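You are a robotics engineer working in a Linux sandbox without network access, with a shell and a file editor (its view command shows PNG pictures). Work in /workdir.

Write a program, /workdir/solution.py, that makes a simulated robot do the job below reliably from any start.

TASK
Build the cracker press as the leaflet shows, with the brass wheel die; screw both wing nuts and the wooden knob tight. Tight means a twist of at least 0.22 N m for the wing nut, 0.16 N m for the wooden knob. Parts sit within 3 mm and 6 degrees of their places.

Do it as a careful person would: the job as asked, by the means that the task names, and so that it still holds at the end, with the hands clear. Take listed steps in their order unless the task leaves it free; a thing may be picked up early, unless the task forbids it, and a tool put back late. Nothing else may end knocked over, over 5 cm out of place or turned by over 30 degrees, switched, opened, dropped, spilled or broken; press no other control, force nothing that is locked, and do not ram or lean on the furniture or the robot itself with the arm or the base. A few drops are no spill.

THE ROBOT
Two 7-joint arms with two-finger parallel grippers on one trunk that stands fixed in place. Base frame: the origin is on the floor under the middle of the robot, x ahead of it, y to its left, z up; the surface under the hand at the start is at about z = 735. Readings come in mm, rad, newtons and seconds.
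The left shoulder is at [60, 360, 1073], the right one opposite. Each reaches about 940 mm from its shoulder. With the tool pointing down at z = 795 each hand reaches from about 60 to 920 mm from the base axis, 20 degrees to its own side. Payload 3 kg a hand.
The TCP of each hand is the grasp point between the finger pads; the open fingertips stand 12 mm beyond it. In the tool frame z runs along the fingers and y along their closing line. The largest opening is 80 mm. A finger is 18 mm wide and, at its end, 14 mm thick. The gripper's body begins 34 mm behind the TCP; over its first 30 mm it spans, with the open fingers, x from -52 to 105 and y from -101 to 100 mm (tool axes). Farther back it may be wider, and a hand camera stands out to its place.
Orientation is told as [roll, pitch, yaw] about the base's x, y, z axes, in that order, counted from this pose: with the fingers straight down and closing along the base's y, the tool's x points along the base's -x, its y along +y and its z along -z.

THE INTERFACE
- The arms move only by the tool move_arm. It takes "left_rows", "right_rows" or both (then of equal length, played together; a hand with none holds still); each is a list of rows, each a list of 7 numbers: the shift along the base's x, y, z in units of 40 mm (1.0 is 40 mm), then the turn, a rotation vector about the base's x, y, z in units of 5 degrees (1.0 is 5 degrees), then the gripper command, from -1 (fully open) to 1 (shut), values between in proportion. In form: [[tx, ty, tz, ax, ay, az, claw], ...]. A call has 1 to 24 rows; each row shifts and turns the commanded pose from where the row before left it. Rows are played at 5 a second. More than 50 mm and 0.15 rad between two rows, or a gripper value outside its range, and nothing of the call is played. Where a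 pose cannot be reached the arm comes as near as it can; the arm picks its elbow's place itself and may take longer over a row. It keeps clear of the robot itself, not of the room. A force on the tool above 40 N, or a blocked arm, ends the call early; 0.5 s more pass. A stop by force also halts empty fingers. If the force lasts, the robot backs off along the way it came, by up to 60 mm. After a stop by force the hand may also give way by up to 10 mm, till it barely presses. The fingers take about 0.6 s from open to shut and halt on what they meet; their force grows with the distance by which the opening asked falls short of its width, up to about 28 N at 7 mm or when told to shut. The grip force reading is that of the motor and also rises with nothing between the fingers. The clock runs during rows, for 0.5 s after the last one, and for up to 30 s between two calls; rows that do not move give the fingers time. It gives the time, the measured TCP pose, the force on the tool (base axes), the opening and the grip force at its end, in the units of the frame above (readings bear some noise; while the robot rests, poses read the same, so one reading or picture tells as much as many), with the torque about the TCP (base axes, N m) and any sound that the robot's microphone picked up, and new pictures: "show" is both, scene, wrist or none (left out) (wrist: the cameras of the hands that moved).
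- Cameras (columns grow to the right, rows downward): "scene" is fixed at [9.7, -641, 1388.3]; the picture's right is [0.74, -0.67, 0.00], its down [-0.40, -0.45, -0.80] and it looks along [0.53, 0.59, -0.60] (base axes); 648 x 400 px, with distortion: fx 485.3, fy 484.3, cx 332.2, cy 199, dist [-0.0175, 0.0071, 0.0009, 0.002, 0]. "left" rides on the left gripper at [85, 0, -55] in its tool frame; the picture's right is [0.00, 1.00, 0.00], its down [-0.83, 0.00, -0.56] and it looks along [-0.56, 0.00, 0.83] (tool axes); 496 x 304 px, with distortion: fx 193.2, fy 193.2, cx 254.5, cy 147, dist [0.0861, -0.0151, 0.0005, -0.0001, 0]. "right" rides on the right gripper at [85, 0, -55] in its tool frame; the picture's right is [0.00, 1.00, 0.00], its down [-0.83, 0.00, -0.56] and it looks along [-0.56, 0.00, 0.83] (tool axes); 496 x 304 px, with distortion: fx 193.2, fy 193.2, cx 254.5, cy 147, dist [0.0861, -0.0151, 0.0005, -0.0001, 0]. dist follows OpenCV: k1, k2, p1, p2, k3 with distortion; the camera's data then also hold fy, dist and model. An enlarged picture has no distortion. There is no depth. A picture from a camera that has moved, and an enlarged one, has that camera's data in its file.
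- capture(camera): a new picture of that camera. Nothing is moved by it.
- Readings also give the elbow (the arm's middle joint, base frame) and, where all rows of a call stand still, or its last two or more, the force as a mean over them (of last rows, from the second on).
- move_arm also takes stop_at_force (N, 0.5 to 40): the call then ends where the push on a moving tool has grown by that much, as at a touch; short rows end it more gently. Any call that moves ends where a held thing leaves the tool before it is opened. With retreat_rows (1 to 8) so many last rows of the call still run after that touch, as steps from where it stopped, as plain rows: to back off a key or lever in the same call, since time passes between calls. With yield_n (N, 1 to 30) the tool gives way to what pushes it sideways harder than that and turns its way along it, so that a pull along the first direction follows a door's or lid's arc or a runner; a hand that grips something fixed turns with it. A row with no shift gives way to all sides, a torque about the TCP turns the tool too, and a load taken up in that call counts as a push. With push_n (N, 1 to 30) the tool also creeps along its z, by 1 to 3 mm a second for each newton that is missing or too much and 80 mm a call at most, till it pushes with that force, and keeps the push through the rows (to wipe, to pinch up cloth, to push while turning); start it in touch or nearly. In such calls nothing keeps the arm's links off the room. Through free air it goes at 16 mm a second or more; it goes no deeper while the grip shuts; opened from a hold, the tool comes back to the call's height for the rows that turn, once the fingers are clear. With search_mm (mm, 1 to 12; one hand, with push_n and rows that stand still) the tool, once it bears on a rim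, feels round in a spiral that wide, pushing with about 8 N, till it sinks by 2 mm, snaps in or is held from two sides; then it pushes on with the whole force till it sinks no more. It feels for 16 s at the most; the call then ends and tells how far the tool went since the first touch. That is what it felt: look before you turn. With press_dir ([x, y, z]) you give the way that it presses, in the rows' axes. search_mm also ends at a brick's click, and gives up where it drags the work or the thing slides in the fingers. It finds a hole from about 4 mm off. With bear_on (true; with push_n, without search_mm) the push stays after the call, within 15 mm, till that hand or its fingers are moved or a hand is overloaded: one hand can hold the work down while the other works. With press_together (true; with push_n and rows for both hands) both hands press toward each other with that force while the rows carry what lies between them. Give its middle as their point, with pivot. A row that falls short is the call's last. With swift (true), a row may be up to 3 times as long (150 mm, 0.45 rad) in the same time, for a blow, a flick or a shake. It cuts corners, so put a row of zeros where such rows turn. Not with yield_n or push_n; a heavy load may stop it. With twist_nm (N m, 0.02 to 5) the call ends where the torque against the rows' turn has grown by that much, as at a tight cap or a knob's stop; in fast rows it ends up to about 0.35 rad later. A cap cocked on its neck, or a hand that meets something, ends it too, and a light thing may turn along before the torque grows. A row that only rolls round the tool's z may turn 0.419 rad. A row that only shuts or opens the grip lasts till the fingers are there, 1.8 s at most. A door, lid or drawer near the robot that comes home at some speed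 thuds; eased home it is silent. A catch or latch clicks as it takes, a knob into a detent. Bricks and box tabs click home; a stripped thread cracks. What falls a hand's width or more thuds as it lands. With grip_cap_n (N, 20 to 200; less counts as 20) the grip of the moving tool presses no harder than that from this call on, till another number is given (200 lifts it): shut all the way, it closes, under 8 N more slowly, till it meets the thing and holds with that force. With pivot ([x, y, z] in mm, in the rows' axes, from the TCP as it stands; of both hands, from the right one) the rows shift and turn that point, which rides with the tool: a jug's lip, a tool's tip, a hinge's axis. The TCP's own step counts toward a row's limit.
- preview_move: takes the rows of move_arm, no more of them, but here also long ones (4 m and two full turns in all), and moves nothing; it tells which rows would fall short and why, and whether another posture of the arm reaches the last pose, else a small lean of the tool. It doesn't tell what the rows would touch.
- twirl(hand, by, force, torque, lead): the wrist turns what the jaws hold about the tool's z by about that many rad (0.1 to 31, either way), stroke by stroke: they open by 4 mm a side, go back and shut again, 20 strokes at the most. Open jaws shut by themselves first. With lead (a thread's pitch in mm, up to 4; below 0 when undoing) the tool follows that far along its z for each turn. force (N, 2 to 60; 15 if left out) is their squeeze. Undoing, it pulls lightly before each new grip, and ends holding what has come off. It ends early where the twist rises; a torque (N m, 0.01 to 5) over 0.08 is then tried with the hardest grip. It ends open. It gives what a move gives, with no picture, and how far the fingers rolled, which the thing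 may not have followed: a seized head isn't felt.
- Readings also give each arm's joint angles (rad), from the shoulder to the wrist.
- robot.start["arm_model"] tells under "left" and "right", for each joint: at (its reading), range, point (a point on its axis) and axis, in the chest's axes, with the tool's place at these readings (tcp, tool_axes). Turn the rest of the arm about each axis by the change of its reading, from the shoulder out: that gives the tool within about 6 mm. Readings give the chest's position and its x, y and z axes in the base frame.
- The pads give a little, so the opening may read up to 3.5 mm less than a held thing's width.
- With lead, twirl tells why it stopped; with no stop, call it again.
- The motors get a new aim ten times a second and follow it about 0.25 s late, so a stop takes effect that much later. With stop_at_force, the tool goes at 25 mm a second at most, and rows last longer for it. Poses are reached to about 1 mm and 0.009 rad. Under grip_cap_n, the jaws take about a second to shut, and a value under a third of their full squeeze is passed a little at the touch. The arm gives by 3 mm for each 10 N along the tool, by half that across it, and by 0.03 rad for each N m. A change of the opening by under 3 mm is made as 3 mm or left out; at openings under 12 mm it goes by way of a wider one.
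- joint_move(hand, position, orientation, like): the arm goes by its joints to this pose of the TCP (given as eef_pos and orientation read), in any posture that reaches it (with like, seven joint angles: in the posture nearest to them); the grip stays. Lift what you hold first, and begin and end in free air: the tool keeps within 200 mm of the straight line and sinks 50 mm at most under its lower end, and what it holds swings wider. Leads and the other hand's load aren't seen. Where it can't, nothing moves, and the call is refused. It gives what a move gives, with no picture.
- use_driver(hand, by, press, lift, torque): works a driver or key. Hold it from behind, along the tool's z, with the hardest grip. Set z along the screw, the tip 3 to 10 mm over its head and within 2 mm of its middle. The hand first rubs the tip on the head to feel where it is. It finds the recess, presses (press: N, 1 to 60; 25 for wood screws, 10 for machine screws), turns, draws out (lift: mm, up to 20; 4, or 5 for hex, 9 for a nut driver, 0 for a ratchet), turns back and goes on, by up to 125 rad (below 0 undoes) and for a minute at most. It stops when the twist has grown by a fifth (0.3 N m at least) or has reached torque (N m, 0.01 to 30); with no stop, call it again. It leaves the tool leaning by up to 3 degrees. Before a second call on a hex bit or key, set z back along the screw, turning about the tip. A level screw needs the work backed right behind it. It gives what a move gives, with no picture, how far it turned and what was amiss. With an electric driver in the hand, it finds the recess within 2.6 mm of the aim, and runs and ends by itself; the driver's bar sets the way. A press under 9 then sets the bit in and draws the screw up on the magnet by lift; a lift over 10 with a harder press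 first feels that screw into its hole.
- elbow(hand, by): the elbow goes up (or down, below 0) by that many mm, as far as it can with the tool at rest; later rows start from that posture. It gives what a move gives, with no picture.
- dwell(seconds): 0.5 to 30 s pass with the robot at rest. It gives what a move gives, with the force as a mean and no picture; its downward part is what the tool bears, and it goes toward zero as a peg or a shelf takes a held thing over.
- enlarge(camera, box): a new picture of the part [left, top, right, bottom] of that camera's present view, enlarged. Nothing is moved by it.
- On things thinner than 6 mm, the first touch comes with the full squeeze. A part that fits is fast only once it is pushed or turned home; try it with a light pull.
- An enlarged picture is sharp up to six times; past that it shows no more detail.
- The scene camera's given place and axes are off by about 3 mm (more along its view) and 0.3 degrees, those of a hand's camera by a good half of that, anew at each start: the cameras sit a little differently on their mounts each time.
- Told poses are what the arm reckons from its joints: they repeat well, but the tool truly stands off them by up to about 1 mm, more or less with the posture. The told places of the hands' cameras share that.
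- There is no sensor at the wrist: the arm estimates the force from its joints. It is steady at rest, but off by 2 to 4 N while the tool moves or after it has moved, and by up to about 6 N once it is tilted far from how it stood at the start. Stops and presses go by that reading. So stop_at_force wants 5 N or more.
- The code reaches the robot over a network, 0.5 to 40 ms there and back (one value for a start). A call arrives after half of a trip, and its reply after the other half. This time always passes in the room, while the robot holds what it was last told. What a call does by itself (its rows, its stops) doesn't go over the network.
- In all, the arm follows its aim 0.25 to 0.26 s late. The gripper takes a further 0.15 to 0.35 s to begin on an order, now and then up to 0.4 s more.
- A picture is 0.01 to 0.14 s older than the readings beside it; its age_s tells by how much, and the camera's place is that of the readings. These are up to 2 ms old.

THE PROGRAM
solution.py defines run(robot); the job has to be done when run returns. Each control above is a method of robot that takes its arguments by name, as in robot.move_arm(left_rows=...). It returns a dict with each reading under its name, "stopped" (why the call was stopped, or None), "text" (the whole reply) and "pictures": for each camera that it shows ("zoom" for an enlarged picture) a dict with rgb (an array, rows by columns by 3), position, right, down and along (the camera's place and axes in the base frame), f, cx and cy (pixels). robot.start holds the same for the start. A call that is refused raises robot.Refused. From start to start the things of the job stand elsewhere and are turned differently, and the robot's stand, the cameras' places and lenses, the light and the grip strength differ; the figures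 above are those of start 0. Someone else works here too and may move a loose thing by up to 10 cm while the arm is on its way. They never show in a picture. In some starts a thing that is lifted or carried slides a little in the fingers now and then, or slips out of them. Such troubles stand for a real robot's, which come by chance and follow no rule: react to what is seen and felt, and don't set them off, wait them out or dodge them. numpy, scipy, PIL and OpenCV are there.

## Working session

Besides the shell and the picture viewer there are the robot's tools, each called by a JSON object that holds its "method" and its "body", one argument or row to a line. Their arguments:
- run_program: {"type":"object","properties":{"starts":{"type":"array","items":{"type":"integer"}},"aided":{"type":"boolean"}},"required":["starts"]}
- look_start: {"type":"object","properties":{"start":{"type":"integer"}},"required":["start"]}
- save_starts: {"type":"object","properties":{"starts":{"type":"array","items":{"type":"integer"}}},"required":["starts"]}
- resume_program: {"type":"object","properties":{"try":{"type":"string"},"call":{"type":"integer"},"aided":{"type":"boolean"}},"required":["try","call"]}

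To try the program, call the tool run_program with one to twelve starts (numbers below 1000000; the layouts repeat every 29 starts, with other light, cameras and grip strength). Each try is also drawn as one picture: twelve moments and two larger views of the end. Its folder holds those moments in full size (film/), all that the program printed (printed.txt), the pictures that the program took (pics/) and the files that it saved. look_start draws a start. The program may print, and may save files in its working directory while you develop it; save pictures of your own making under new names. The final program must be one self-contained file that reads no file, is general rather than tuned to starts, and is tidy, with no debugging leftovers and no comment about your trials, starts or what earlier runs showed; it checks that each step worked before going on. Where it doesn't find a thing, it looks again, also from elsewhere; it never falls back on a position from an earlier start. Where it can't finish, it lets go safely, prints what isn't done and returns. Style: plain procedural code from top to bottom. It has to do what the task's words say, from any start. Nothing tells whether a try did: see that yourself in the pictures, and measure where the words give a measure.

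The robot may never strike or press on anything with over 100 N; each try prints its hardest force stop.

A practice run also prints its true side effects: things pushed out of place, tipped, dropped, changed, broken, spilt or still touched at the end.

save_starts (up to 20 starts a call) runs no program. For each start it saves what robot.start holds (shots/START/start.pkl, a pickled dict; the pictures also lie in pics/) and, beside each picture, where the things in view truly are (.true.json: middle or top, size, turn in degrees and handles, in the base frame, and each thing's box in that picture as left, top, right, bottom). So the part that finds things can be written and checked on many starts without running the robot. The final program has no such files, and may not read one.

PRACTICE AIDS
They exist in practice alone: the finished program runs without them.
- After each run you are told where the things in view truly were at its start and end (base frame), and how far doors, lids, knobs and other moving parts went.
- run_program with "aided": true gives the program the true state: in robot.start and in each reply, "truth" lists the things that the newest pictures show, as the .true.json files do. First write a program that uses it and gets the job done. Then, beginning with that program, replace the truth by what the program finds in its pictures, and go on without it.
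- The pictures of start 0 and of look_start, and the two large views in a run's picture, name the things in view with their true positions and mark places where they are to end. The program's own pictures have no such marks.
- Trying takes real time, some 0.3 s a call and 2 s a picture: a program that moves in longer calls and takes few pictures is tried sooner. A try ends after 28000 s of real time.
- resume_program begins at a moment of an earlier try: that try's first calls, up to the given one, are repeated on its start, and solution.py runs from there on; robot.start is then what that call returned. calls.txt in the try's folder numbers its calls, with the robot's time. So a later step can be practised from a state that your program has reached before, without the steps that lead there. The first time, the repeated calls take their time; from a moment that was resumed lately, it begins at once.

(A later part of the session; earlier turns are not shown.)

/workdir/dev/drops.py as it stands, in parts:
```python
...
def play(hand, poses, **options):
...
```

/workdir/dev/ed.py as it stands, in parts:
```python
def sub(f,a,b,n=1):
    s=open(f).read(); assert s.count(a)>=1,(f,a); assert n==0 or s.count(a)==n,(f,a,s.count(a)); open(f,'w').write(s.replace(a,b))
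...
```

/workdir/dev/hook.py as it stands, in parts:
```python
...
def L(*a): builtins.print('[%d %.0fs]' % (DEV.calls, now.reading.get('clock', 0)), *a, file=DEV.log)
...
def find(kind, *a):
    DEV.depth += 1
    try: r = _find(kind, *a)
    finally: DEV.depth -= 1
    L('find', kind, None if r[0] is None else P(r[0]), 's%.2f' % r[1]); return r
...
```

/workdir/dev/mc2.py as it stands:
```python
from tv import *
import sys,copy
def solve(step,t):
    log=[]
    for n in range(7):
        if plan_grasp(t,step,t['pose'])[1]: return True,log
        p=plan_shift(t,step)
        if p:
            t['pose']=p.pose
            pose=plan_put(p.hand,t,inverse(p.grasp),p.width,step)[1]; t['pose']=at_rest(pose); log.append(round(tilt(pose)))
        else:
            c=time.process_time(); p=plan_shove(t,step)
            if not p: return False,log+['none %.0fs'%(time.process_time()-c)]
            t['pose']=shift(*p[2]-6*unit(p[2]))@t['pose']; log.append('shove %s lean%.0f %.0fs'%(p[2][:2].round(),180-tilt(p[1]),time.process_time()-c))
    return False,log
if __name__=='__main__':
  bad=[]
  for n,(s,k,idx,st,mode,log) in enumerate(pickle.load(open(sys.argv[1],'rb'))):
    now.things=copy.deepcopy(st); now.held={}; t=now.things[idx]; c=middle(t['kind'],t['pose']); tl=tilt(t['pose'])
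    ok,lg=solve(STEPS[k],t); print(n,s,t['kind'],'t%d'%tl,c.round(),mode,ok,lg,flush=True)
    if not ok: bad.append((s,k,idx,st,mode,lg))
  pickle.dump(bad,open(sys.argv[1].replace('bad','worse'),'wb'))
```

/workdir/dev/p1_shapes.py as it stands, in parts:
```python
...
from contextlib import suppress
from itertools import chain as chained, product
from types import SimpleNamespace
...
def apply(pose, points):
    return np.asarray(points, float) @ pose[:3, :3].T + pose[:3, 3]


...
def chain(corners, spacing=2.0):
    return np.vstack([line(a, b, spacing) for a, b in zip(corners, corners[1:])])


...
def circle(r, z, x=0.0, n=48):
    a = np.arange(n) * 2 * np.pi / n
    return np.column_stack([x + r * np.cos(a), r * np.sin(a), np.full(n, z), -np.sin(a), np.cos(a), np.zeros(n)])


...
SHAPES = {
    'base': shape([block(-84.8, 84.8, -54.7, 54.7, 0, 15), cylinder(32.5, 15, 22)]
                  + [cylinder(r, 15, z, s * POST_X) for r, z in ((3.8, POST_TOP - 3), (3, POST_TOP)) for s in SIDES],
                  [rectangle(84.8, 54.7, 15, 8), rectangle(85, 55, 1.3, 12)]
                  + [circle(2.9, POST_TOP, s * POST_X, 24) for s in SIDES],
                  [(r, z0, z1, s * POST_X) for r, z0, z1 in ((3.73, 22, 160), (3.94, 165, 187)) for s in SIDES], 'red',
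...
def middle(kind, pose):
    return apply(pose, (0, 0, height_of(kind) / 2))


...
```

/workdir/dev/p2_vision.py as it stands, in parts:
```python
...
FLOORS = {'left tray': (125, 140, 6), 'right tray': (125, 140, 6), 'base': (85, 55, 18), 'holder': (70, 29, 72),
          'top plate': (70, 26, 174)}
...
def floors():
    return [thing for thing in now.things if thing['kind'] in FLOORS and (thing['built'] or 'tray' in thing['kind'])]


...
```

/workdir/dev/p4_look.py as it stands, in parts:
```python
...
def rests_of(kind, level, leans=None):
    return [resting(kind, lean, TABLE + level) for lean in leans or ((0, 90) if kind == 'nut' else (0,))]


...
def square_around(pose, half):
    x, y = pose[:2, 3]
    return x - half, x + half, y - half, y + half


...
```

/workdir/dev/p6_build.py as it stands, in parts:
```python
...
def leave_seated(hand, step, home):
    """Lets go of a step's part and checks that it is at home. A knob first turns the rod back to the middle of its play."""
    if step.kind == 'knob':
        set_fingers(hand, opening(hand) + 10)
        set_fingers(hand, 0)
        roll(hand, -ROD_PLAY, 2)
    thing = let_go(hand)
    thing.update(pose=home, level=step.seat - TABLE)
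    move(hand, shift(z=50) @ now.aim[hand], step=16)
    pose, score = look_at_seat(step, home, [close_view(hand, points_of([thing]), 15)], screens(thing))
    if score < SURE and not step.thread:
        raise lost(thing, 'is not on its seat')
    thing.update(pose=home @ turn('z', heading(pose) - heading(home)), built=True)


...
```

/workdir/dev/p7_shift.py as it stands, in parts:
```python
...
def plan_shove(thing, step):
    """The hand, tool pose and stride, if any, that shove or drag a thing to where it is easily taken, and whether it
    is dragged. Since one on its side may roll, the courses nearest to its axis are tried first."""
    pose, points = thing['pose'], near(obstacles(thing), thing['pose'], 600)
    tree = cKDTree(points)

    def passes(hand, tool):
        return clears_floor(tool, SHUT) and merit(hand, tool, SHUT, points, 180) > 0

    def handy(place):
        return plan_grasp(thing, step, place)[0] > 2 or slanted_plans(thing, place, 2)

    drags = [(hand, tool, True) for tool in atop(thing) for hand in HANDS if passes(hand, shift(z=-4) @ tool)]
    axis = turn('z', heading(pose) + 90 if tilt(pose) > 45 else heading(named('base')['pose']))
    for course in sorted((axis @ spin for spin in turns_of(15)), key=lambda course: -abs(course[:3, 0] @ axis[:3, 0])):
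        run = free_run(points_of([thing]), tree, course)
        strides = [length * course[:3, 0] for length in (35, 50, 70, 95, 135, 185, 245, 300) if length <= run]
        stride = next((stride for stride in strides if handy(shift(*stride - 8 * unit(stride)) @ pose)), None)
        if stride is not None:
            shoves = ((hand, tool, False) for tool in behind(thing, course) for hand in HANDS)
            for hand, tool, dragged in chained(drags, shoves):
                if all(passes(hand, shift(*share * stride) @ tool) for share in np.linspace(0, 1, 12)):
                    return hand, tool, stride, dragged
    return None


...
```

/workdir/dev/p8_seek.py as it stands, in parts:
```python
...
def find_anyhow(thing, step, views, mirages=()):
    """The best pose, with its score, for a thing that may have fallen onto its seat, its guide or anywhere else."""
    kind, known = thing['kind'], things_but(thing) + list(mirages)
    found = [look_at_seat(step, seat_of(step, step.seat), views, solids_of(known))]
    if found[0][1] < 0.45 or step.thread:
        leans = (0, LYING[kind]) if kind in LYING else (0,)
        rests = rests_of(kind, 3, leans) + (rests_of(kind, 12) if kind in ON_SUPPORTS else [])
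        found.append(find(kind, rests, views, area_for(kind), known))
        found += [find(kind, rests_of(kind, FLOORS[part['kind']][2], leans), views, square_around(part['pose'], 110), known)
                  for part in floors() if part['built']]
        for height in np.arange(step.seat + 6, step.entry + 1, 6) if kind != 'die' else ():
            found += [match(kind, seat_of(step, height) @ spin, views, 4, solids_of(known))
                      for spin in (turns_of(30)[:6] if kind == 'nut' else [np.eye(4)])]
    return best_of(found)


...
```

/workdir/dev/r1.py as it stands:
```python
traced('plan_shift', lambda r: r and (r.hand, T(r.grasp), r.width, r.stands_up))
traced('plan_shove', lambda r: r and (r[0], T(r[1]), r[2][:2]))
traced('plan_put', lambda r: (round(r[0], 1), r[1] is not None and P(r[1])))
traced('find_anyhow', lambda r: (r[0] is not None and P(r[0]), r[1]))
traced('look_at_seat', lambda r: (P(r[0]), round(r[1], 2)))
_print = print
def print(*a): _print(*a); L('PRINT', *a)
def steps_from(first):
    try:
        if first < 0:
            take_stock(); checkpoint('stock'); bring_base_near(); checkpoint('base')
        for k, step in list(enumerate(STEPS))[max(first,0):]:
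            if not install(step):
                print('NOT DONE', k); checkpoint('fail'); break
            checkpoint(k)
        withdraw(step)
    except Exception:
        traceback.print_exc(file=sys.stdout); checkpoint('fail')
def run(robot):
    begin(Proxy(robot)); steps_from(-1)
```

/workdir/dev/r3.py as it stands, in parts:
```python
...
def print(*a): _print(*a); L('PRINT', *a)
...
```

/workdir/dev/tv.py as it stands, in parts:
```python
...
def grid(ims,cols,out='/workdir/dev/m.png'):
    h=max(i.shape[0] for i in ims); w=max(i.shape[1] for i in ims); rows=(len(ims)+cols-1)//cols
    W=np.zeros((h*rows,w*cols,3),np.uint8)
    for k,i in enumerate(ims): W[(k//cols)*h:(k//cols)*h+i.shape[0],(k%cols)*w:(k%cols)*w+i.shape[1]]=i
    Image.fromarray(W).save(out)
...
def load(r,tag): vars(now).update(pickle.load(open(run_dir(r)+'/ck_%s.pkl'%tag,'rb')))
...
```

```bash
cd /workdir/dev; sleep 560; grep -c . o0.txt o1.txt; grep " False " o0.txt o1.txt | cut -c1-200
```

```text
o0.txt:146
o1.txt:74
o0.txt:2 3 nut (766.8 -25.4 743.3 h124.8 t90.0) rel [103. -14.] u 2.8 False ['none 12s']
o0.txt:4 3 nut (768.1 -39.0 735.0 h-84.8 t0.0) rel [104. -27.] u 2.6 False ['none 7s']
o0.txt:9 19 black spacer (658.2 244.4 749.9 h-72.6 t90.0) rel [ 160. -104.] u 0.6 False ['none 44s']
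o0.txt:20 6 black spacer (576.7 88.5 743.9 h48.3 t90.0) rel [120.  51.] u 0.5 False ['none 10s']
o1.txt:2 17 nut (659.8 -51.8 743.3 h-150.2 t90.0) rel [ 48. -89.] u 0.9 False ['none 32s']
o1.txt:47 2 nut (750.6 -55.8 735.0 h107.2 t0.0) rel [-106.   -4.] u 0.9 False ['none 15s']
o1.txt:59 14 nut (807.0 -62.4 743.3 h-3.5 t90.0) rel [-154.   21.] u 0.9 False ['none 20s']
```

```bash
cd /workdir/dev; cat > top.py <<'E'
from tv import *
import copy
def plan_view(things,t,half=190,s=1.3):
    c=middle(t['kind'],t['pose']); n=int(2*half*s); im=np.full((n,n,3),235,np.uint8)
    pts=[(p,o is t) for o in things for p in apply(o['pose'],SHAPES[o['kind']]['skin'])]; pts.sort(key=lambda p:p[0][2])
    for p,me in pts:
        h=np.clip((p[2]-735)/220,0,1); col=(255,0,0) if me else (int(150*(1-h)),int(170*(1-h)+40*h),int(120+135*h))
        cv2.circle(im,(int((half-(p[1]-c[1]))*s),int((half-(p[0]-c[0]))*s)),2,col,-1)
    cv2.putText(im,'%s %d %d'%(t['kind'],c[0],c[1]),(5,15),0,.5,(0,0,0)); return im
if __name__=='__main__':
    ims=[]
    for f in sys.argv[1:]:
        for s,k,idx,st,mode,log in pickle.load(open(f,'rb')): ims.append(plan_view(st,st[idx]))
    grid(ims,4)
E
python top.py bad12.pkl bad13.pkl
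```

```text
(no output)
```

View /workdir/dev/m.png

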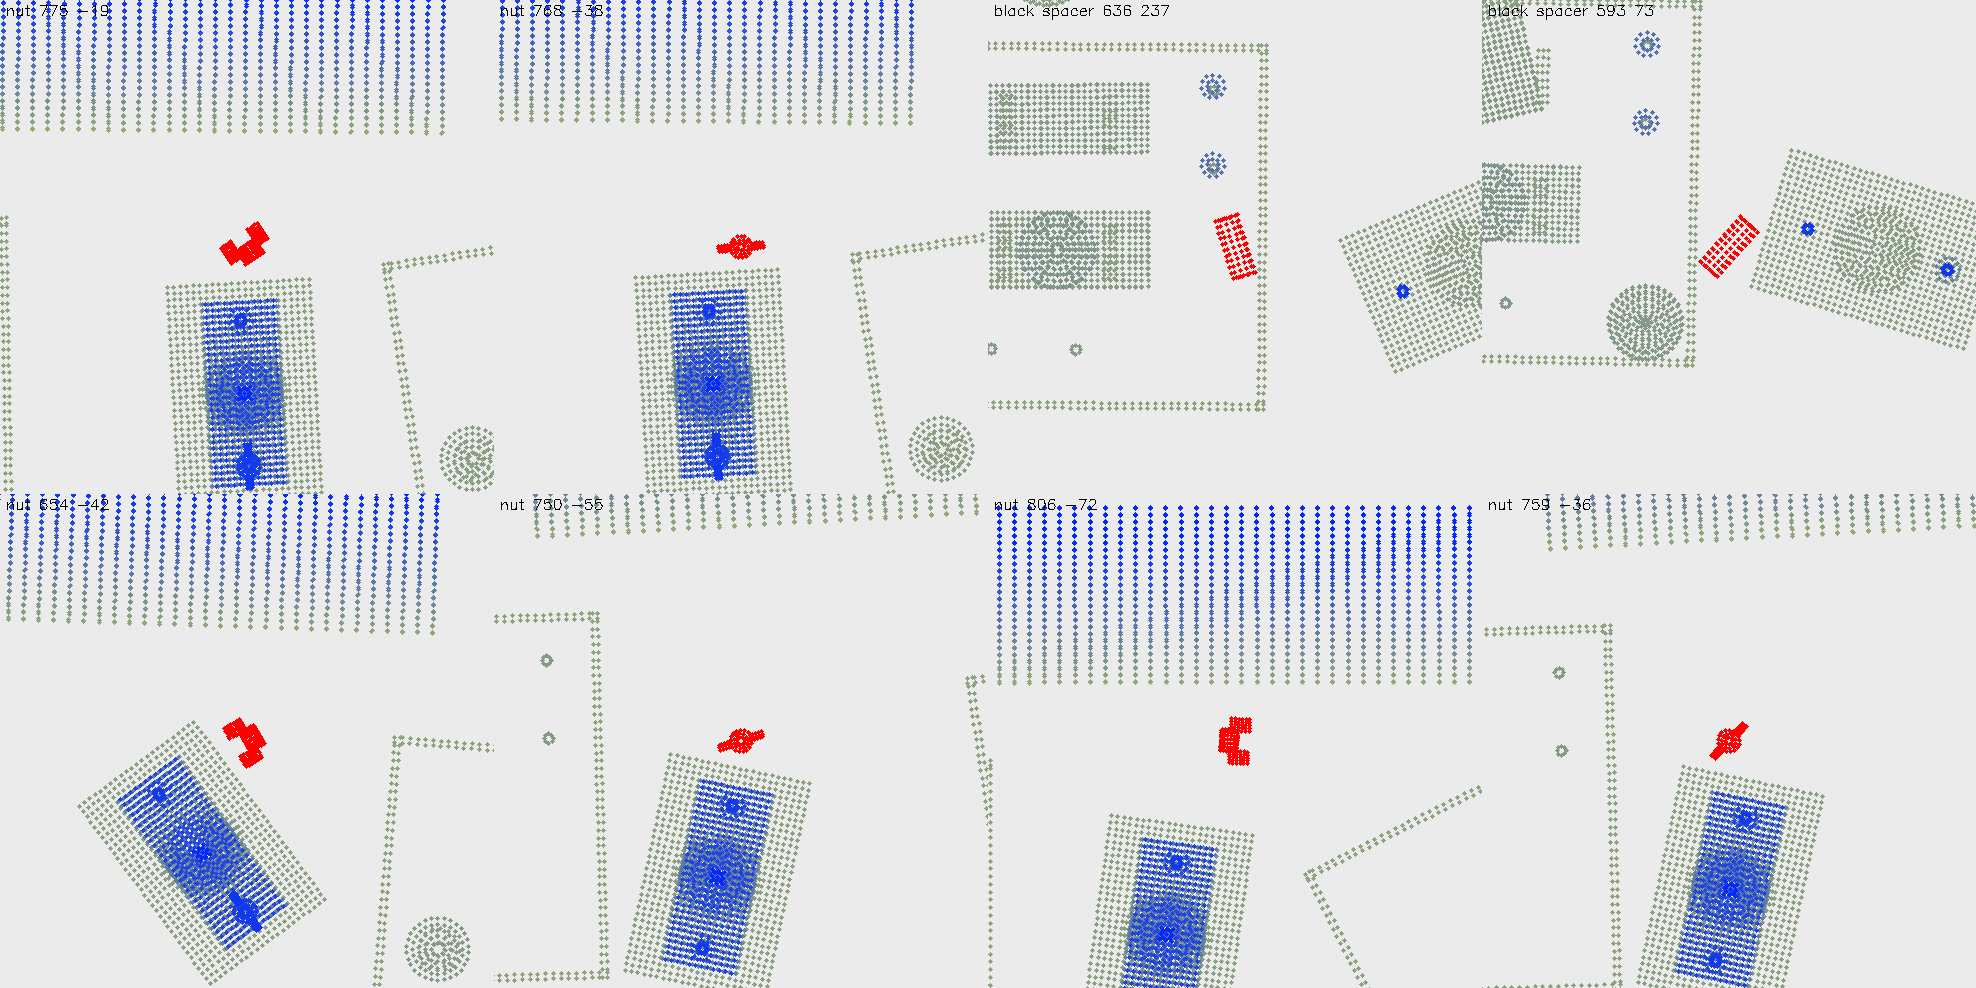

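```bash
cd /workdir/runs; python - <<'E'
import glob,re,pickle,numpy as np
for d in sorted(glob.glob('02[89]_*')+glob.glob('03[0-4]_*')):
    try: L=open(d+'/log.txt').read().split('\n')
    except: continue
    try: b=[t for t in pickle.load(open(d+'/ck_base.pkl','rb'))['things'] if t['kind']=='base'][0]['pose']
    except: continue
    for i,l in enumerate(L):
        if 'slipped out' in l:
            mv=[x for x in L[max(0,i-4):i] if ' mv ' in x][-1]; p=np.array(re.search(r'\(([-\d.]+) ([-\d.]+) ([-\d.]+)',mv).groups(),float)
            f=None
            for x in L[i:]:
                if 'find_anyhow' in x: 
                    m=re.search(r"\(([-\d.]+) ([-\d.]+) ([-\d.]+) h\S+ t([\d.]+)\)', \D*([\d.]+)",x)
                    if m and (f is None or float(m[5])>f[4]): f=np.array(m.groups(),float)
                if 'plan_sh' in x or 'checkpoint' in x or ('PRINT' in x and x!=l): break
            if f is not None: print(d[:3],d[9:],l.split('PRINT')[1].split(':')[0],'slip rel',(p[:2]-b[:2,3]).round(),'z',p[2],'went',(f[:2]-p[:2]).round(),'z%d t%d s%.2f'%tuple(f[2:]))
E
cd ../dev; grep -c . o0.txt o1.txt; grep " False " o0.txt o1.txt | cut -c1-200 | tail -n +5
```

```text
028 12  dish slip rel [-48. 203.] z 926.4 went [-43.  61.] z741 t0 s64.00
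028 12  die slip rel [  10. -236.] z 794.4 went [ 1. -0.] z742 t0 s64.00
028 5  nut slip rel [  21. -424.] z 785.8 went [  9. -34.] z749 t90 s64.00
029 11  nut slip rel [-124. -276.] z 864.6 went [-12.  10.] z741 t0 s64.00
029 7  nut slip rel [-151.  -79.] z 887.3 went [ 4. -0.] z743 t90 s64.00
029 7  knob slip rel [-98.  45.] z 797.0 went [6. 7.] z735 t0 s64.00
030 15  black spacer slip rel [-154.  365.] z 890.1 went [16. -9.] z750 t90 s64.00
030 15  die slip rel [ 0. -1.] z 873.1 went [-39.  12.] z753 t0 s64.00
030 7  black spacer slip rel [-71.  96.] z 944.1 went [-92. -18.] z743 t90 s64.00
030 7  knob slip rel [ -98. -353.] z 803.5 went [-2.  3.] z740 t0 s64.00
031 16  black spacer slip rel [ 89. -20.] z 989.4 went [-14.  58.] z743 t90 s64.00
031 16  black spacer slip rel [14. -8.] z 955.3 went [-22.  30.] z761 t90 s64.00
031 17  holder slip rel [-34. 334.] z 804.2 went [ 0. -1.] z754 t177 s64.00
031 17  die slip rel [-28.  20.] z 959.9 went [-63.  69.] z732 t0 s64.00
031 17  barrel slip rel [ 39. -67.] z 995.0 went [-316.  221.] z758 t90 s64.00
031 18  black spacer slip rel [-50. -43.] z 988.9 went [1. 3.] z753 t0 s64.00
031 18  holder slip rel [1. 0.] z 955.4 went [0. 0.] z798 t0 s64.00
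031 18  die slip rel [1. 2.] z 836.5 went [-2.  0.] z807 t0 s64.00
031 18  barrel slip rel [14. 29.] z 1017.4 went [-14.  21.] z764 t90 s64.00
031 18  white spacer slip rel [ 86. -10.] z 1032.8 went [133.  40.] z743 t90 s64.00
031 19  black spacer slip rel [-20. 142.] z 963.2 went [-28.  74.] z741 t0 s64.00
031 19  black spacer slip rel [-45. 136.] z 950.1 went [  2. -13.] z749 t90 s64.00
031 19  holder slip rel [ 13. 321.] z 925.4 went [-1.  1.] z756 t179 s64.00
031 19  die slip rel [  -4. -215.] z 918.8 went [ 11. -57.] z741 t0 s64.00
031 19  plunger slip rel [  77. -277.] z 1016.7 went [  5. -36.] z741 t0 s64.00
031 19  white spacer slip rel [ 33. -76.] z 1029.9 went [ 8. -0.] z752 t0 s64.00
031 19  white spacer slip rel [126. -91.] z 942.3 went [-3. -1.] z735 t0 s64.00
031 19  top plate slip rel [-1.  1.] z 948.1 went [ 1. -1.] z896 t0 s64.00
032 45  white spacer slip rel [ 55. -14.] z 1018.0 went [0. 0.] z806 t0 s64.00
032 45  white spacer slip rel [ 7. 67.] z 1060.3 went [57. 48.] z744 t88 s64.00
032 45  top plate slip rel [23. 84.] z 993.9 went [30. 48.] z738 t5 s64.00
032 45  nut slip rel [ -51. -247.] z 918.4 went [-25. -67.] z741 t0 s64.00
032 45  nut slip rel [ -76. -120.] z 841.0 went [ 7. -3.] z743 t90 s64.00
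032 45  ring slip rel [-9. 31.] z 996.6 went [42. 92.] z749 t87 s64.00
032 45  knob slip rel [  75. -315.] z 932.2 went [ 15. -70.] z740 t0 s64.00
032 46  black spacer slip rel [-44. -68.] z 989.4 went [8. 5.] z753 t0 s64.00
032 46  white spacer slip rel [37.  0.] z 1059.9 went [ 69. -93.] z743 t77 s64.00
032 46  top plate slip rel [137. 323.] z 790.3 went [-1. -2.] z741 t5 s64.00
032 46  nut slip rel [-132. -236.] z 865.4 went [ 7. -5.] z749 t89 s64.00
032 46  nut slip rel [-158.  -54.] z 924.6 went [3. 2.] z743 t89 s64.00
032 46  nut slip rel [-160.  -62.] z 918.4 went [ 24. -95.] z749 t90 s64.00
032 46  ring slip rel [35.  8.] z 995.6 went [ -10. -104.] z735 t0 s64.00
032 46  knob slip rel [ -49. -213.] z 933.2 went [ 72. -61.] z750 t61 s64.00
032 47  plunger slip rel [  41. -299.] z 1016.8 went [   1. -106.] z741 t0 s64.00
032 47  white spacer slip rel [57.  8.] z 990.6 went [-0. -0.] z806 t0 s64.00
032 47  top plate slip rel [-2. 18.] z 989.9 went [  14. -103.] z732 t1 s64.00
032 47  nut slip rel [-57.  27.] z 984.9 went [-58. -35.] z743 t88 s64.00
032 47  ring slip rel [19. 19.] z 992.0 went [84. 87.] z753 t0 s64.00
032 48  die slip rel [   6. -291.] z 794.3 went [ 1. -0.] z744 t0 s64.00
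032 48  barrel slip rel [ 42. -26.] z 1016.5 went [ -34. -438.] z758 t88 s64.00
032 48  plunger slip rel [  51. -111.] z 1057.9 went [ 16. -95.] z741 t0 s64.00
032 48  top plate slip rel [12.  4.] z 994.4 went [89. 40.] z733 t1 s64.00
033 30  nut slip rel [ -50. -269.] z 786.8 went [ 20. -11.] z749 t90 s64.00
033 76  holder slip rel [ 10. 260.] z 798.2 went [ 0. -0.] z745 t1 s64.00
033 76  ring slip rel [ -71. -419.] z 850.9 went [7. 0.] z741 t0 s64.00
034 33  holder slip rel [ 26. -25.] z 974.9 went [ -28. -330.] z742 t2 s64.00
034 34  die slip rel [-28. -19.] z 959.3 went [  49. -172.] z734 t0 s64.00
034 34  top plate slip rel [-44.  73.] z 993.3 went [-8.  1.] z739 t4 s64.00
034 36  dish slip rel [-107.  228.] z 867.0 went [ 2. -3.] z741 t0 s64.00
034 36  holder slip rel [-24. 345.] z 796.3 went [0. 2.] z745 t3 s64.00
034 37  nut slip rel [-115. -117.] z 956.6 went [  9. -82.] z740 t0 s64.00
034 37  ring slip rel [  55. -258.] z 920.7 went [  3. -24.] z741 t0 s64.00
034 39  top plate slip rel [-54.  63.] z 993.8 went [-9.  0.] z738 t3 s64.00
034 75  nut slip rel [-139. -234.] z 761.8 went [-0.  1.] z741 t0 s64.00
o0.txt:148
o1.txt:78
o1.txt:2 17 nut (659.8 -51.8 743.3 h-150.2 t90.0) rel [ 48. -89.] u 0.9 False ['none 32s']
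o1.txt:47 2 nut (750.6 -55.8 735.0 h107.2 t0.0) rel [-106.   -4.] u 0.9 False ['none 15s']
o1.txt:59 14 nut (807.0 -62.4 743.3 h-3.5 t90.0) rel [-154.   21.] u 0.9 False ['none 20s']
o1.txt:74 2 nut (760.0 -36.8 735.0 h-43.8 t0.0) rel [-111.  -25.] u 0.9 False ['none 19s']
```

```bash
cd /workdir/dev; pkill -f mc3.py; ./build.sh; cat build.sh; awk 'length>120{print FILENAME":"FNR": "length}' p[1-9]_*.py; python -m pyflakes ../solution.py 2>&1 | head; python -m pycodestyle --max-line-length=120 ../solution.py 2>&1 | head -20; python - <<'E'
import re,ast
s=open('/workdir/solution.py').read(); t=ast.parse(s)
names=[n.name for n in t.body if isinstance(n,(ast.FunctionDef,ast.ClassDef))]+[x.id for n in t.body if isinstance(n,ast.Assign) for tg in n.targets for x in ast.walk(tg) if isinstance(x,ast.Name)]
print([n for n in names if len(re.findall(r'\b'+n+r'\b',s))<2]); print([n for n in set(names) if names.count(n)>1])
print([m.start() for m in re.finditer(r'\n\n\n\n',s)], len(re.findall(r'[^\n]\n\n?# -----',s)))
E
```

```text
#!/bin/sh
# build.sh [runner]  -> solution.py (with dev hook if a runner is given)
cd /workdir/dev
if [ -n "$1" ]; then cat p[1-9]_*.py hook.py $1 > ../solution.py; else cat p[1-9]_*.py > ../solution.py; fi
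python -m pyflakes ../solution.py 2>/dev/null; python -c "import ast;ast.parse(open('/workdir/solution.py').read())"
p6_build.py:210: 124
p8_seek.py:25: 124
python3.13: No module named pyflakes
python3.13: No module named pycodestyle
[]
[]
[79765] 1
```

```bash
cd /workdir/dev; cat > e.py <<'E'
from ed import *
import re,glob
s=open('p1_shapes.py').read()
s=s.replace('from itertools import chain as chained, product','from itertools import XX, product')
s=re.sub(r'\bchain\(', 'polyline(', s).replace('XX','chain'); open('p1_shapes.py','w').write(s)
sub('p7_shift.py','chained(','chain(')
sub('p6_build.py','''    """Lets go of a step's part and checks that it is at home. A knob first turns the rod back to the middle of its play."""''',
'''    """Lets go of a step's part and checks that it is at home. With the knob, the rod is first turned back to the
    middle of its play."""''')
sub('p8_seek.py','''        found += [find(kind, rests_of(kind, FLOORS[part['kind']][2], leans), views, square_around(part['pose'], 110), known)
                  for part in floors() if part['built']]
''','''        for part in (part for part in floors() if part['built']):
            rests = rests_of(kind, FLOORS[part['kind']][2], leans)
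            found.append(find(kind, rests, views, square_around(part['pose'], 110), known))
''')
for k,f in enumerate(sorted(glob.glob('p[1-9]_*.py'))):
    s=open(f).read().strip('\n')+'\n'; open(f,'w').write(('\n\n' if k else '')+s)
E
python e.py; grep -n "chain(" p[1-9]*.py; awk 'length>120{print FILENAME":"FNR": "length}' p[1-9]_*.py; python -c "
from tv import *
print(len(SHAPES))"; ./build.sh r1.py; cp p[1-9]_*.py bak/
```

```text
p7_shift.py:222:            for hand, tool, dragged in chain(drags, shoves):
16
```

{"method": "run_program", "body": {
  "starts": [58,74,62,63,66,68,69,60],
  "aided": true
}}

```text
start 58: the program ran to its end; ended at 996 s after 580 calls; force stops 0; side effects: none; picture: runs/037_start58/film.png
truly, at the start (base frame, mm): press base middle [538.0, -72.0, 830.0], turned -158.0 degrees; steel drip dish middle [539.0, 108.0, 750.0], turned -73.0 degrees; short black spacer middle [433.0, 117.0, 764.0], turned 180.0 degrees; long white spacer middle [598.0, 105.0, 786.0], turned -94.0 degrees; short black spacer middle [481.0, 228.0, 764.0], turned -152.0 degrees; long white spacer middle [658.0, 100.0, 786.0], turned -94.0 degrees; die holder middle [542.0, 229.0, 761.0], turned -94.0 degrees; red top plate middle [704.0, 224.0, 751.0], turned -83.0 degrees; brass wheel die middle [554.0, -361.0, 752.0], turned -89.0 degrees; press barrel middle [653.0, -284.0, 781.0], turned -89.0 degrees; plunger middle [622.0, -367.0, 811.0], turned -112.0 degrees; blue stop ring middle [477.0, -437.0, 748.0], turned -89.0 degrees; wing nut middle [516.0, -459.0, 749.0], turned 98.0 degrees; wing nut middle [476.0, -357.0, 751.0], turned -89.0 degrees; wooden knob middle [585.0, -447.0, 761.0], turned 83.0 degrees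; press parts tray middle [559.0, 193.0, 747.0], turned -94.0 degrees
truly, at the end (base frame, mm): press base middle [538.0, -72.0, 830.0], turned -158.0 degrees; steel drip dish middle [539.0, -72.0, 762.0], turned -155.0 degrees; short black spacer middle [486.0, -93.0, 776.0], turned 167.0 degrees; long white spacer middle [487.0, -93.0, 852.0], turned -118.0 degrees; short black spacer middle [591.0, -50.0, 776.0], turned 154.0 degrees; long white spacer middle [590.0, -51.0, 852.0], turned -117.0 degrees; die holder middle [538.0, -71.0, 811.0], turned -158.0 degrees; red top plate middle [539.0, -72.0, 903.0], turned -158.0 degrees; press barrel middle [539.0, -71.0, 857.0], turned -68.0 degrees; plunger middle [539.0, -71.0, 887.0], turned -66.0 degrees; blue stop ring middle [540.0, -72.0, 916.0], turned -42.0 degrees; wing nut middle [590.0, -51.0, 920.0], turned 121.0 degrees; wing nut middle [487.0, -93.0, 920.0], turned -49.0 degrees; wooden knob middle [539.0, -71.0, 965.0], turned -144.0 degrees; press fittings tray middle [574.0, -360.0, 741.0], turned -89.0 degrees; steel ribbon die middle [553.0, -283.0, 752.0], turned -89.0 degrees

start 74: the program ran to its end; ended at 998 s after 576 calls; force stops 0; side effects: none; picture: runs/037_start74/film.png
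truly, at the start (base frame, mm): press base middle [476.0, 10.0, 830.0], turned 166.0 degrees; steel drip dish middle [400.0, 266.0, 750.0], turned -97.0 degrees; short black spacer middle [493.0, 428.0, 758.0], turned -155.0 degrees; long white spacer middle [548.0, 201.0, 786.0], turned -95.0 degrees; short black spacer middle [432.0, 323.0, 764.0], turned 15.0 degrees; long white spacer middle [608.0, 196.0, 786.0], turned -95.0 degrees; die holder middle [493.0, 326.0, 761.0], turned -95.0 degrees; red top plate middle [684.0, 295.0, 748.0], turned -26.0 degrees; brass wheel die middle [477.0, -289.0, 752.0], turned -75.0 degrees; press barrel middle [554.0, -191.0, 781.0], turned -75.0 degrees; plunger middle [571.0, -290.0, 811.0], turned 61.0 degrees; blue stop ring middle [444.0, -394.0, 748.0], turned 26.0 degrees; wing nut middle [358.0, -212.0, 749.0], turned -61.0 degrees; wing nut middle [400.0, -304.0, 751.0], turned -75.0 degrees; wooden knob middle [568.0, -375.0, 761.0], turned 164.0 degrees; press parts tray middle [510.0, 290.0, 747.0], turned -95.0 degrees
truly, at the end (base frame, mm): press base middle [476.0, 9.0, 830.0], turned 166.0 degrees; steel drip dish middle [476.0, 10.0, 762.0], turned -152.0 degrees; short black spacer middle [530.0, -4.0, 776.0], turned -169.0 degrees; long white spacer middle [530.0, -5.0, 852.0], turned -90.0 degrees; short black spacer middle [422.0, 23.0, 776.0], turned -48.0 degrees; long white spacer middle [422.0, 23.0, 852.0], turned -89.0 degrees; die holder middle [477.0, 10.0, 811.0], turned -15.0 degrees; red top plate middle [476.0, 10.0, 903.0], turned -14.0 degrees; press barrel middle [476.0, 10.0, 857.0], turned -40.0 degrees; plunger middle [476.0, 10.0, 887.0], turned 76.0 degrees; blue stop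 ring middle [476.0, 10.0, 916.0], turned 46.0 degrees; wing nut middle [422.0, 23.0, 920.0], turned -32.0 degrees; wing nut middle [530.0, -5.0, 920.0], turned -48.0 degrees; wooden knob middle [476.0, 10.0, 965.0], turned -64.0 degrees; press parts tray middle [510.0, 290.0, 747.0], turned -95.0 degrees; press fittings tray middle [496.0, -284.0, 741.0], turned -75.0 degrees
nut: the nut is not between the fingers

start 62: the program ran to its end; ended at 1226 s after 657 calls; force stops 0; side effects: none; picture: runs/037_start62/film.png
truly, at the start (base frame, mm): press base middle [649.0, 79.0, 830.0], turned -11.0 degrees; steel drip dish middle [613.0, 252.0, 750.0], turned -59.0 degrees; short black spacer middle [544.0, 405.0, 758.0], turned 140.0 degrees; long white spacer middle [767.0, 250.0, 786.0], turned -89.0 degrees; short black spacer middle [626.0, 353.0, 764.0], turned -89.0 degrees; long white spacer middle [827.0, 250.0, 786.0], turned -89.0 degrees; die holder middle [700.0, 369.0, 761.0], turned -89.0 degrees; red top plate middle [862.0, 365.0, 751.0], turned -161.0 degrees; brass wheel die middle [648.0, -245.0, 752.0], turned -108.0 degrees; press barrel middle [587.0, -319.0, 781.0], turned 106.0 degrees; plunger middle [742.0, -280.0, 811.0], turned -108.0 degrees; blue stop ring middle [701.0, -326.0, 748.0], turned -172.0 degrees; wing nut middle [700.0, -95.0, 743.0], turned 113.0 degrees; wing nut middle [566.0, -234.0, 749.0], turned -150.0 degrees; wooden knob middle [579.0, -164.0, 761.0], turned -90.0 degrees; steel ribbon die middle [672.0, -171.0, 752.0], turned -108.0 degrees
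truly, at the end (base frame, mm): press base middle [641.0, 71.0, 830.0], turned -11.0 degrees; steel drip dish middle [640.0, 72.0, 762.0], turned -45.0 degrees; short black spacer middle [696.0, 61.0, 776.0], turned 134.0 degrees; long white spacer middle [696.0, 61.0, 852.0], turned -100.0 degrees; short black spacer middle [586.0, 82.0, 776.0], turned -114.0 degrees; long white spacer middle [586.0, 82.0, 852.0], turned -91.0 degrees; die holder middle [641.0, 70.0, 811.0], turned -11.0 degrees; red top plate middle [641.0, 70.0, 903.0], turned 169.0 degrees; press barrel middle [640.0, 71.0, 857.0], turned -180.0 degrees; plunger middle [640.0, 71.0, 887.0], turned -99.0 degrees; blue stop ring middle [640.0, 70.0, 916.0], turned -158.0 degrees; wing nut middle [586.0, 82.0, 920.0], turned 123.0 degrees; wooden knob middle [640.0, 71.0, 965.0], turned 18.0 degrees; press fittings tray middle [667.0, -251.0, 741.0], turned -108.0 degrees; press parts tray middle [721.0, 334.0, 747.0], turned -89.0 degrees; steel ribbon die middle [672.0, -171.0, 752.0], turned -108.0 degrees
nut: the nut is not between the fingers
nut: the nut is not between the fingers

start 63: the program ran to its end; ended at 1121 s after 614 calls; force stops 0; side effects: none; picture: runs/037_start63/film.png
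truly, at the start (base frame, mm): press base middle [587.0, 99.0, 830.0], turned -148.0 degrees; steel drip dish middle [579.0, 259.0, 750.0], turned -53.0 degrees; short black spacer middle [445.0, 448.0, 758.0], turned -88.0 degrees; long white spacer middle [650.0, 255.0, 786.0], turned -90.0 degrees; short black spacer middle [515.0, 256.0, 764.0], turned 71.0 degrees; long white spacer middle [710.0, 255.0, 786.0], turned -90.0 degrees; die holder middle [784.0, 368.0, 753.0], turned 112.0 degrees; red top plate middle [685.0, 375.0, 755.0], turned -90.0 degrees; brass wheel die middle [547.0, -232.0, 752.0], turned -111.0 degrees; press barrel middle [667.0, -197.0, 781.0], turned -111.0 degrees; plunger middle [609.0, -256.0, 811.0], turned -24.0 degrees; blue stop ring middle [475.0, -160.0, 748.0], turned -66.0 degrees; wing nut middle [491.0, -90.0, 749.0], turned 65.0 degrees; wing nut middle [607.0, -328.0, 749.0], turned -145.0 degrees; wooden knob middle [506.0, -299.0, 761.0], turned -114.0 degrees; steel ribbon die middle [575.0, -159.0, 752.0], turned -111.0 degrees
truly, at the end (base frame, mm): press base middle [588.0, 99.0, 830.0], turned -148.0 degrees; steel drip dish middle [587.0, 99.0, 762.0], turned -132.0 degrees; short black spacer middle [541.0, 69.0, 776.0], turned -137.0 degrees; long white spacer middle [541.0, 69.0, 852.0], turned -143.0 degrees; short black spacer middle [635.0, 128.0, 776.0], turned 63.0 degrees; long white spacer middle [635.0, 129.0, 852.0], turned -139.0 degrees; die holder middle [588.0, 99.0, 811.0], turned 32.0 degrees; red top plate middle [588.0, 99.0, 903.0], turned -148.0 degrees; press barrel middle [588.0, 99.0, 857.0], turned -112.0 degrees; plunger middle [588.0, 99.0, 887.0], turned 32.0 degrees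; blue stop ring middle [588.0, 99.0, 916.0], turned -135.0 degrees; wing nut middle [635.0, 129.0, 920.0], turned 136.0 degrees; wing nut middle [540.0, 69.0, 920.0], turned 143.0 degrees; wooden knob middle [588.0, 99.0, 965.0], turned 7.0 degrees; press parts tray middle [605.0, 340.0, 747.0], turned -90.0 degrees; press fittings tray middle [566.0, -239.0, 741.0], turned -111.0 degrees
barrel: the barrel slipped out of the fingers
plunger: the plunger slipped out of the fingers

start 66: the program ran to its end; ended at 1050 s after 471 calls; force stops 0; side effects: none; picture: runs/037_start66/film.png
truly, at the start (base frame, mm): press base middle [677.0, 8.0, 830.0], turned -103.0 degrees; steel drip dish middle [626.0, 199.0, 750.0], turned -91.0 degrees; short black spacer middle [730.0, 424.0, 758.0], turned 5.0 degrees; long white spacer middle [755.0, 187.0, 786.0], turned -91.0 degrees; short black spacer middle [685.0, 202.0, 764.0], turned 19.0 degrees; long white spacer middle [815.0, 186.0, 786.0], turned -91.0 degrees; die holder middle [692.0, 308.0, 761.0], turned -91.0 degrees; red top plate middle [800.0, 281.0, 755.0], turned -55.0 degrees; brass wheel die middle [667.0, -252.0, 752.0], turned -84.0 degrees; press barrel middle [758.0, -167.0, 781.0], turned -84.0 degrees; plunger middle [738.0, -278.0, 811.0], turned -95.0 degrees; blue stop ring middle [627.0, -328.0, 748.0], turned 99.0 degrees; wing nut middle [557.0, -202.0, 749.0], turned 121.0 degrees; wing nut middle [565.0, -294.0, 749.0], turned -109.0 degrees; wooden knob middle [725.0, -352.0, 761.0], turned -24.0 degrees; steel ribbon die middle [659.0, -174.0, 752.0], turned -84.0 degrees
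truly, at the end (base frame, mm): press base middle [677.0, 8.0, 830.0], turned -103.0 degrees; steel drip dish middle [677.0, 10.0, 762.0], turned -34.0 degrees; short black spacer middle [664.0, -47.0, 776.0], turned -33.0 degrees; long white spacer middle [664.0, -46.0, 852.0], turned -109.0 degrees; long white spacer middle [690.0, 62.0, 852.0], turned -99.0 degrees; die holder middle [677.0, 7.0, 811.0], turned -103.0 degrees; red top plate middle [677.0, 7.0, 903.0], turned -104.0 degrees; press barrel middle [677.0, 7.0, 857.0], turned -97.0 degrees; plunger middle [677.0, 7.0, 887.0], turned -103.0 degrees; blue stop ring middle [627.0, -328.0, 748.0], turned 99.0 degrees; wing nut middle [590.0, 72.0, 744.0], turned 145.0 degrees; wing nut middle [664.0, -47.0, 920.0], turned 152.0 degrees; wooden knob middle [725.0, -352.0, 761.0], turned -24.0 degrees; press parts tray middle [712.0, 273.0, 747.0], turned -91.0 degrees; press fittings tray middle [687.0, -250.0, 741.0], turned -84.0 degrees; steel ribbon die middle [659.0, -174.0, 752.0], turned -84.0 degrees
dish: the dish is not where it was
nut: the right hand was stopped: the pose is out of its reach
nut: the right hand was stopped: the pose is out of its reach
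nut: the right hand was stopped: the pose is out of its reach
nut: the right hand was stopped: the pose is out of its reach
nut: the right hand was stopped: the pose is out of its reach
nut: the right hand was stopped: the pose is out of its reach
nut: the right hand was stopped: the pose is out of its reach
nut: the right hand was stopped: the pose is out of its reach
nut: the right hand was stopped: the pose is out of its reach
nut: the right hand was stopped: the pose is out of its reach
nut: the nut slipped out of the fingers
nut: the left hand was stopped: the pose is out of its reach
NOT DONE 11
withdrawing the left hand: the left hand was stopped: the pose is out of its reach

start 68: the program ran to its end; ended at 1859 s after 901 calls; force stops 0; side effects: none; picture: runs/037_start68/film.png
truly, at the start (base frame, mm): press base middle [623.0, -6.0, 830.0], turned -137.0 degrees; steel drip dish middle [520.0, 165.0, 750.0], turned -90.0 degrees; short black spacer middle [479.0, 230.0, 764.0], turned -131.0 degrees; long white spacer middle [650.0, 155.0, 786.0], turned -90.0 degrees; short black spacer middle [756.0, 139.0, 758.0], turned 64.0 degrees; long white spacer middle [710.0, 155.0, 786.0], turned -90.0 degrees; die holder middle [585.0, 275.0, 761.0], turned -90.0 degrees; red top plate middle [727.0, 263.0, 752.0], turned -27.0 degrees; brass wheel die middle [555.0, -288.0, 752.0], turned -73.0 degrees; press barrel middle [642.0, -178.0, 781.0], turned 171.0 degrees; plunger middle [648.0, -335.0, 811.0], turned 44.0 degrees; blue stop ring middle [536.0, -404.0, 748.0], turned 164.0 degrees; wing nut middle [457.0, -236.0, 751.0], turned -73.0 degrees; wing nut middle [465.0, -287.0, 749.0], turned -17.0 degrees;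 wooden knob middle [587.0, -360.0, 761.0], turned -73.0 degrees; steel ribbon die middle [532.0, -214.0, 752.0], turned -73.0 degrees
truly, at the end (base frame, mm): press base middle [622.0, -6.0, 830.0], turned -137.0 degrees; steel drip dish middle [623.0, -7.0, 762.0], turned -67.0 degrees; short black spacer middle [581.0, -45.0, 776.0], turned -155.0 degrees; long white spacer middle [582.0, -45.0, 852.0], turned -121.0 degrees; short black spacer middle [663.0, 32.0, 776.0], turned 37.0 degrees; long white spacer middle [663.0, 32.0, 852.0], turned -114.0 degrees; die holder middle [622.0, -7.0, 811.0], turned -137.0 degrees; red top plate middle [623.0, -7.0, 903.0], turned -136.0 degrees; press barrel middle [622.0, -7.0, 857.0], turned -171.0 degrees; plunger middle [623.0, -6.0, 887.0], turned 44.0 degrees; blue stop ring middle [623.0, -7.0, 916.0], turned 127.0 degrees; wing nut middle [663.0, 32.0, 920.0], turned 136.0 degrees; wing nut middle [582.0, -45.0, 920.0], turned -87.0 degrees; wooden knob middle [623.0, -6.0, 966.0], turned 49.0 degrees; press fittings tray middle [574.0, -283.0, 741.0], turned -73.0 degrees; steel ribbon die middle [532.0, -214.0, 752.0], turned -73.0 degrees
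top plate: the top plate slipped out of the fingers
nut: the nut slipped out of the fingers
nut: the nut slipped out of the fingers
nut: the nut is not where it was
nut: the nut is not where it was

start 69: the program ran to its end; ended at 1214 s after 693 calls; force stops 0; side effects: none; picture: runs/037_start69/film.png
truly, at the start (base frame, mm): press base middle [730.0, 2.0, 830.0], turned -160.0 degrees; steel drip dish middle [615.0, 187.0, 750.0], turned -84.0 degrees; short black spacer middle [576.0, 365.0, 764.0], turned 83.0 degrees; long white spacer middle [746.0, 190.0, 786.0], turned -84.0 degrees; short black spacer middle [676.0, 197.0, 764.0], turned -139.0 degrees; long white spacer middle [805.0, 195.0, 786.0], turned -84.0 degrees; die holder middle [669.0, 303.0, 761.0], turned -84.0 degrees; red top plate middle [842.0, 307.0, 750.0], turned 176.0 degrees; brass wheel die middle [634.0, -311.0, 752.0], turned -74.0 degrees; press barrel middle [710.0, -212.0, 781.0], turned -74.0 degrees; plunger middle [732.0, -289.0, 811.0], turned -74.0 degrees; blue stop ring middle [578.0, -320.0, 748.0], turned -144.0 degrees; wing nut middle [551.0, -278.0, 749.0], turned 22.0 degrees; wing nut middle [752.0, -367.0, 749.0], turned -26.0 degrees; wooden knob middle [628.0, -388.0, 761.0], turned -122.0 degrees; steel ribbon die middle [613.0, -236.0, 752.0], turned -74.0 degrees
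truly, at the end (base frame, mm): press base middle [680.0, -9.0, 830.0], turned -159.0 degrees; steel drip dish middle [680.0, -9.0, 762.0], turned 173.0 degrees; short black spacer middle [628.0, -29.0, 776.0], turned 49.0 degrees; long white spacer middle [628.0, -29.0, 852.0], turned -143.0 degrees; short black spacer middle [732.0, 11.0, 776.0], turned -163.0 degrees; long white spacer middle [732.0, 11.0, 852.0], turned -139.0 degrees; die holder middle [680.0, -9.0, 811.0], turned -159.0 degrees; red top plate middle [681.0, -9.0, 903.0], turned -159.0 degrees; press barrel middle [681.0, -9.0, 857.0], turned -69.0 degrees; plunger middle [681.0, -9.0, 887.0], turned 22.0 degrees; blue stop ring middle [681.0, -10.0, 916.0], turned -118.0 degrees; wing nut middle [628.0, -29.0, 920.0], turned 126.0 degrees; wing nut middle [732.0, 11.0, 920.0], turned -54.0 degrees; wooden knob middle [681.0, -9.0, 965.0], turned 5.0 degrees; press fittings tray middle [654.0, -305.0, 741.0], turned -74.0 degrees; steel ribbon die middle [613.0, -236.0, 752.0], turned -74.0 degrees
nut: the nut is not between the fingers
nut: the nut is not between the fingers

start 60: the program ran to its end; ended at 1794 s after 810 calls; force stops 1, the hardest at 40 N; side effects: none; picture: runs/037_start60/film.png
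truly, at the start (base frame, mm): press base middle [701.0, -72.0, 830.0], turned 168.0 degrees; steel drip dish middle [623.0, 99.0, 750.0], turned -88.0 degrees; short black spacer middle [581.0, 284.0, 764.0], turned -13.0 degrees; long white spacer middle [753.0, 93.0, 786.0], turned -88.0 degrees; short black spacer middle [774.0, 217.0, 764.0], turned 104.0 degrees; long white spacer middle [813.0, 95.0, 786.0], turned -88.0 degrees; die holder middle [684.0, 211.0, 761.0], turned -88.0 degrees; red top plate middle [879.0, 213.0, 747.0], turned -51.0 degrees; brass wheel die middle [661.0, -375.0, 752.0], turned -82.0 degrees; press barrel middle [730.0, -305.0, 781.0], turned -178.0 degrees; plunger middle [724.0, -396.0, 811.0], turned 108.0 degrees; blue stop ring middle [595.0, -461.0, 748.0], turned -82.0 degrees; wing nut middle [546.0, -226.0, 743.0], turned 115.0 degrees; wing nut middle [583.0, -382.0, 751.0], turned -82.0 degrees; wooden knob middle [708.0, -477.0, 761.0], turned 96.0 degrees; steel ribbon die middle [649.0, -298.0, 752.0], turned -82.0 degrees
truly, at the end (base frame, mm): press base middle [655.0, -37.0, 830.0], turned 166.0 degrees; steel drip dish middle [655.0, -36.0, 762.0], turned -4.0 degrees; short black spacer middle [710.0, -50.0, 776.0], turned -40.0 degrees; long white spacer middle [709.0, -51.0, 852.0], turned -77.0 degrees; short black spacer middle [601.0, -24.0, 776.0], turned 79.0 degrees; long white spacer middle [601.0, -23.0, 852.0], turned -114.0 degrees; die holder middle [655.0, -37.0, 811.0], turned -14.0 degrees; red top plate middle [655.0, -37.0, 903.0], turned -14.0 degrees; press barrel middle [655.0, -38.0, 857.0], turned 163.0 degrees; plunger middle [655.0, -37.0, 887.0], turned 166.0 degrees;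 blue stop ring middle [654.0, -38.0, 916.0], turned -87.0 degrees; wing nut middle [601.0, -23.0, 920.0], turned -53.0 degrees; wing nut middle [710.0, -51.0, 920.0], turned -64.0 degrees; wooden knob middle [655.0, -37.0, 965.0], turned -167.0 degrees; steel ribbon die middle [649.0, -298.0, 752.0], turned -82.0 degrees; press fittings tray middle [681.0, -372.0, 741.0], turned -82.0 degrees
black spacer: the black spacer slipped out of the fingers
plunger: the plunger slipped out of the fingers
plunger: the plunger is not between the fingers
white spacer: the white spacer slipped out of the fingers
knob: the knob slipped out of the fingers
```

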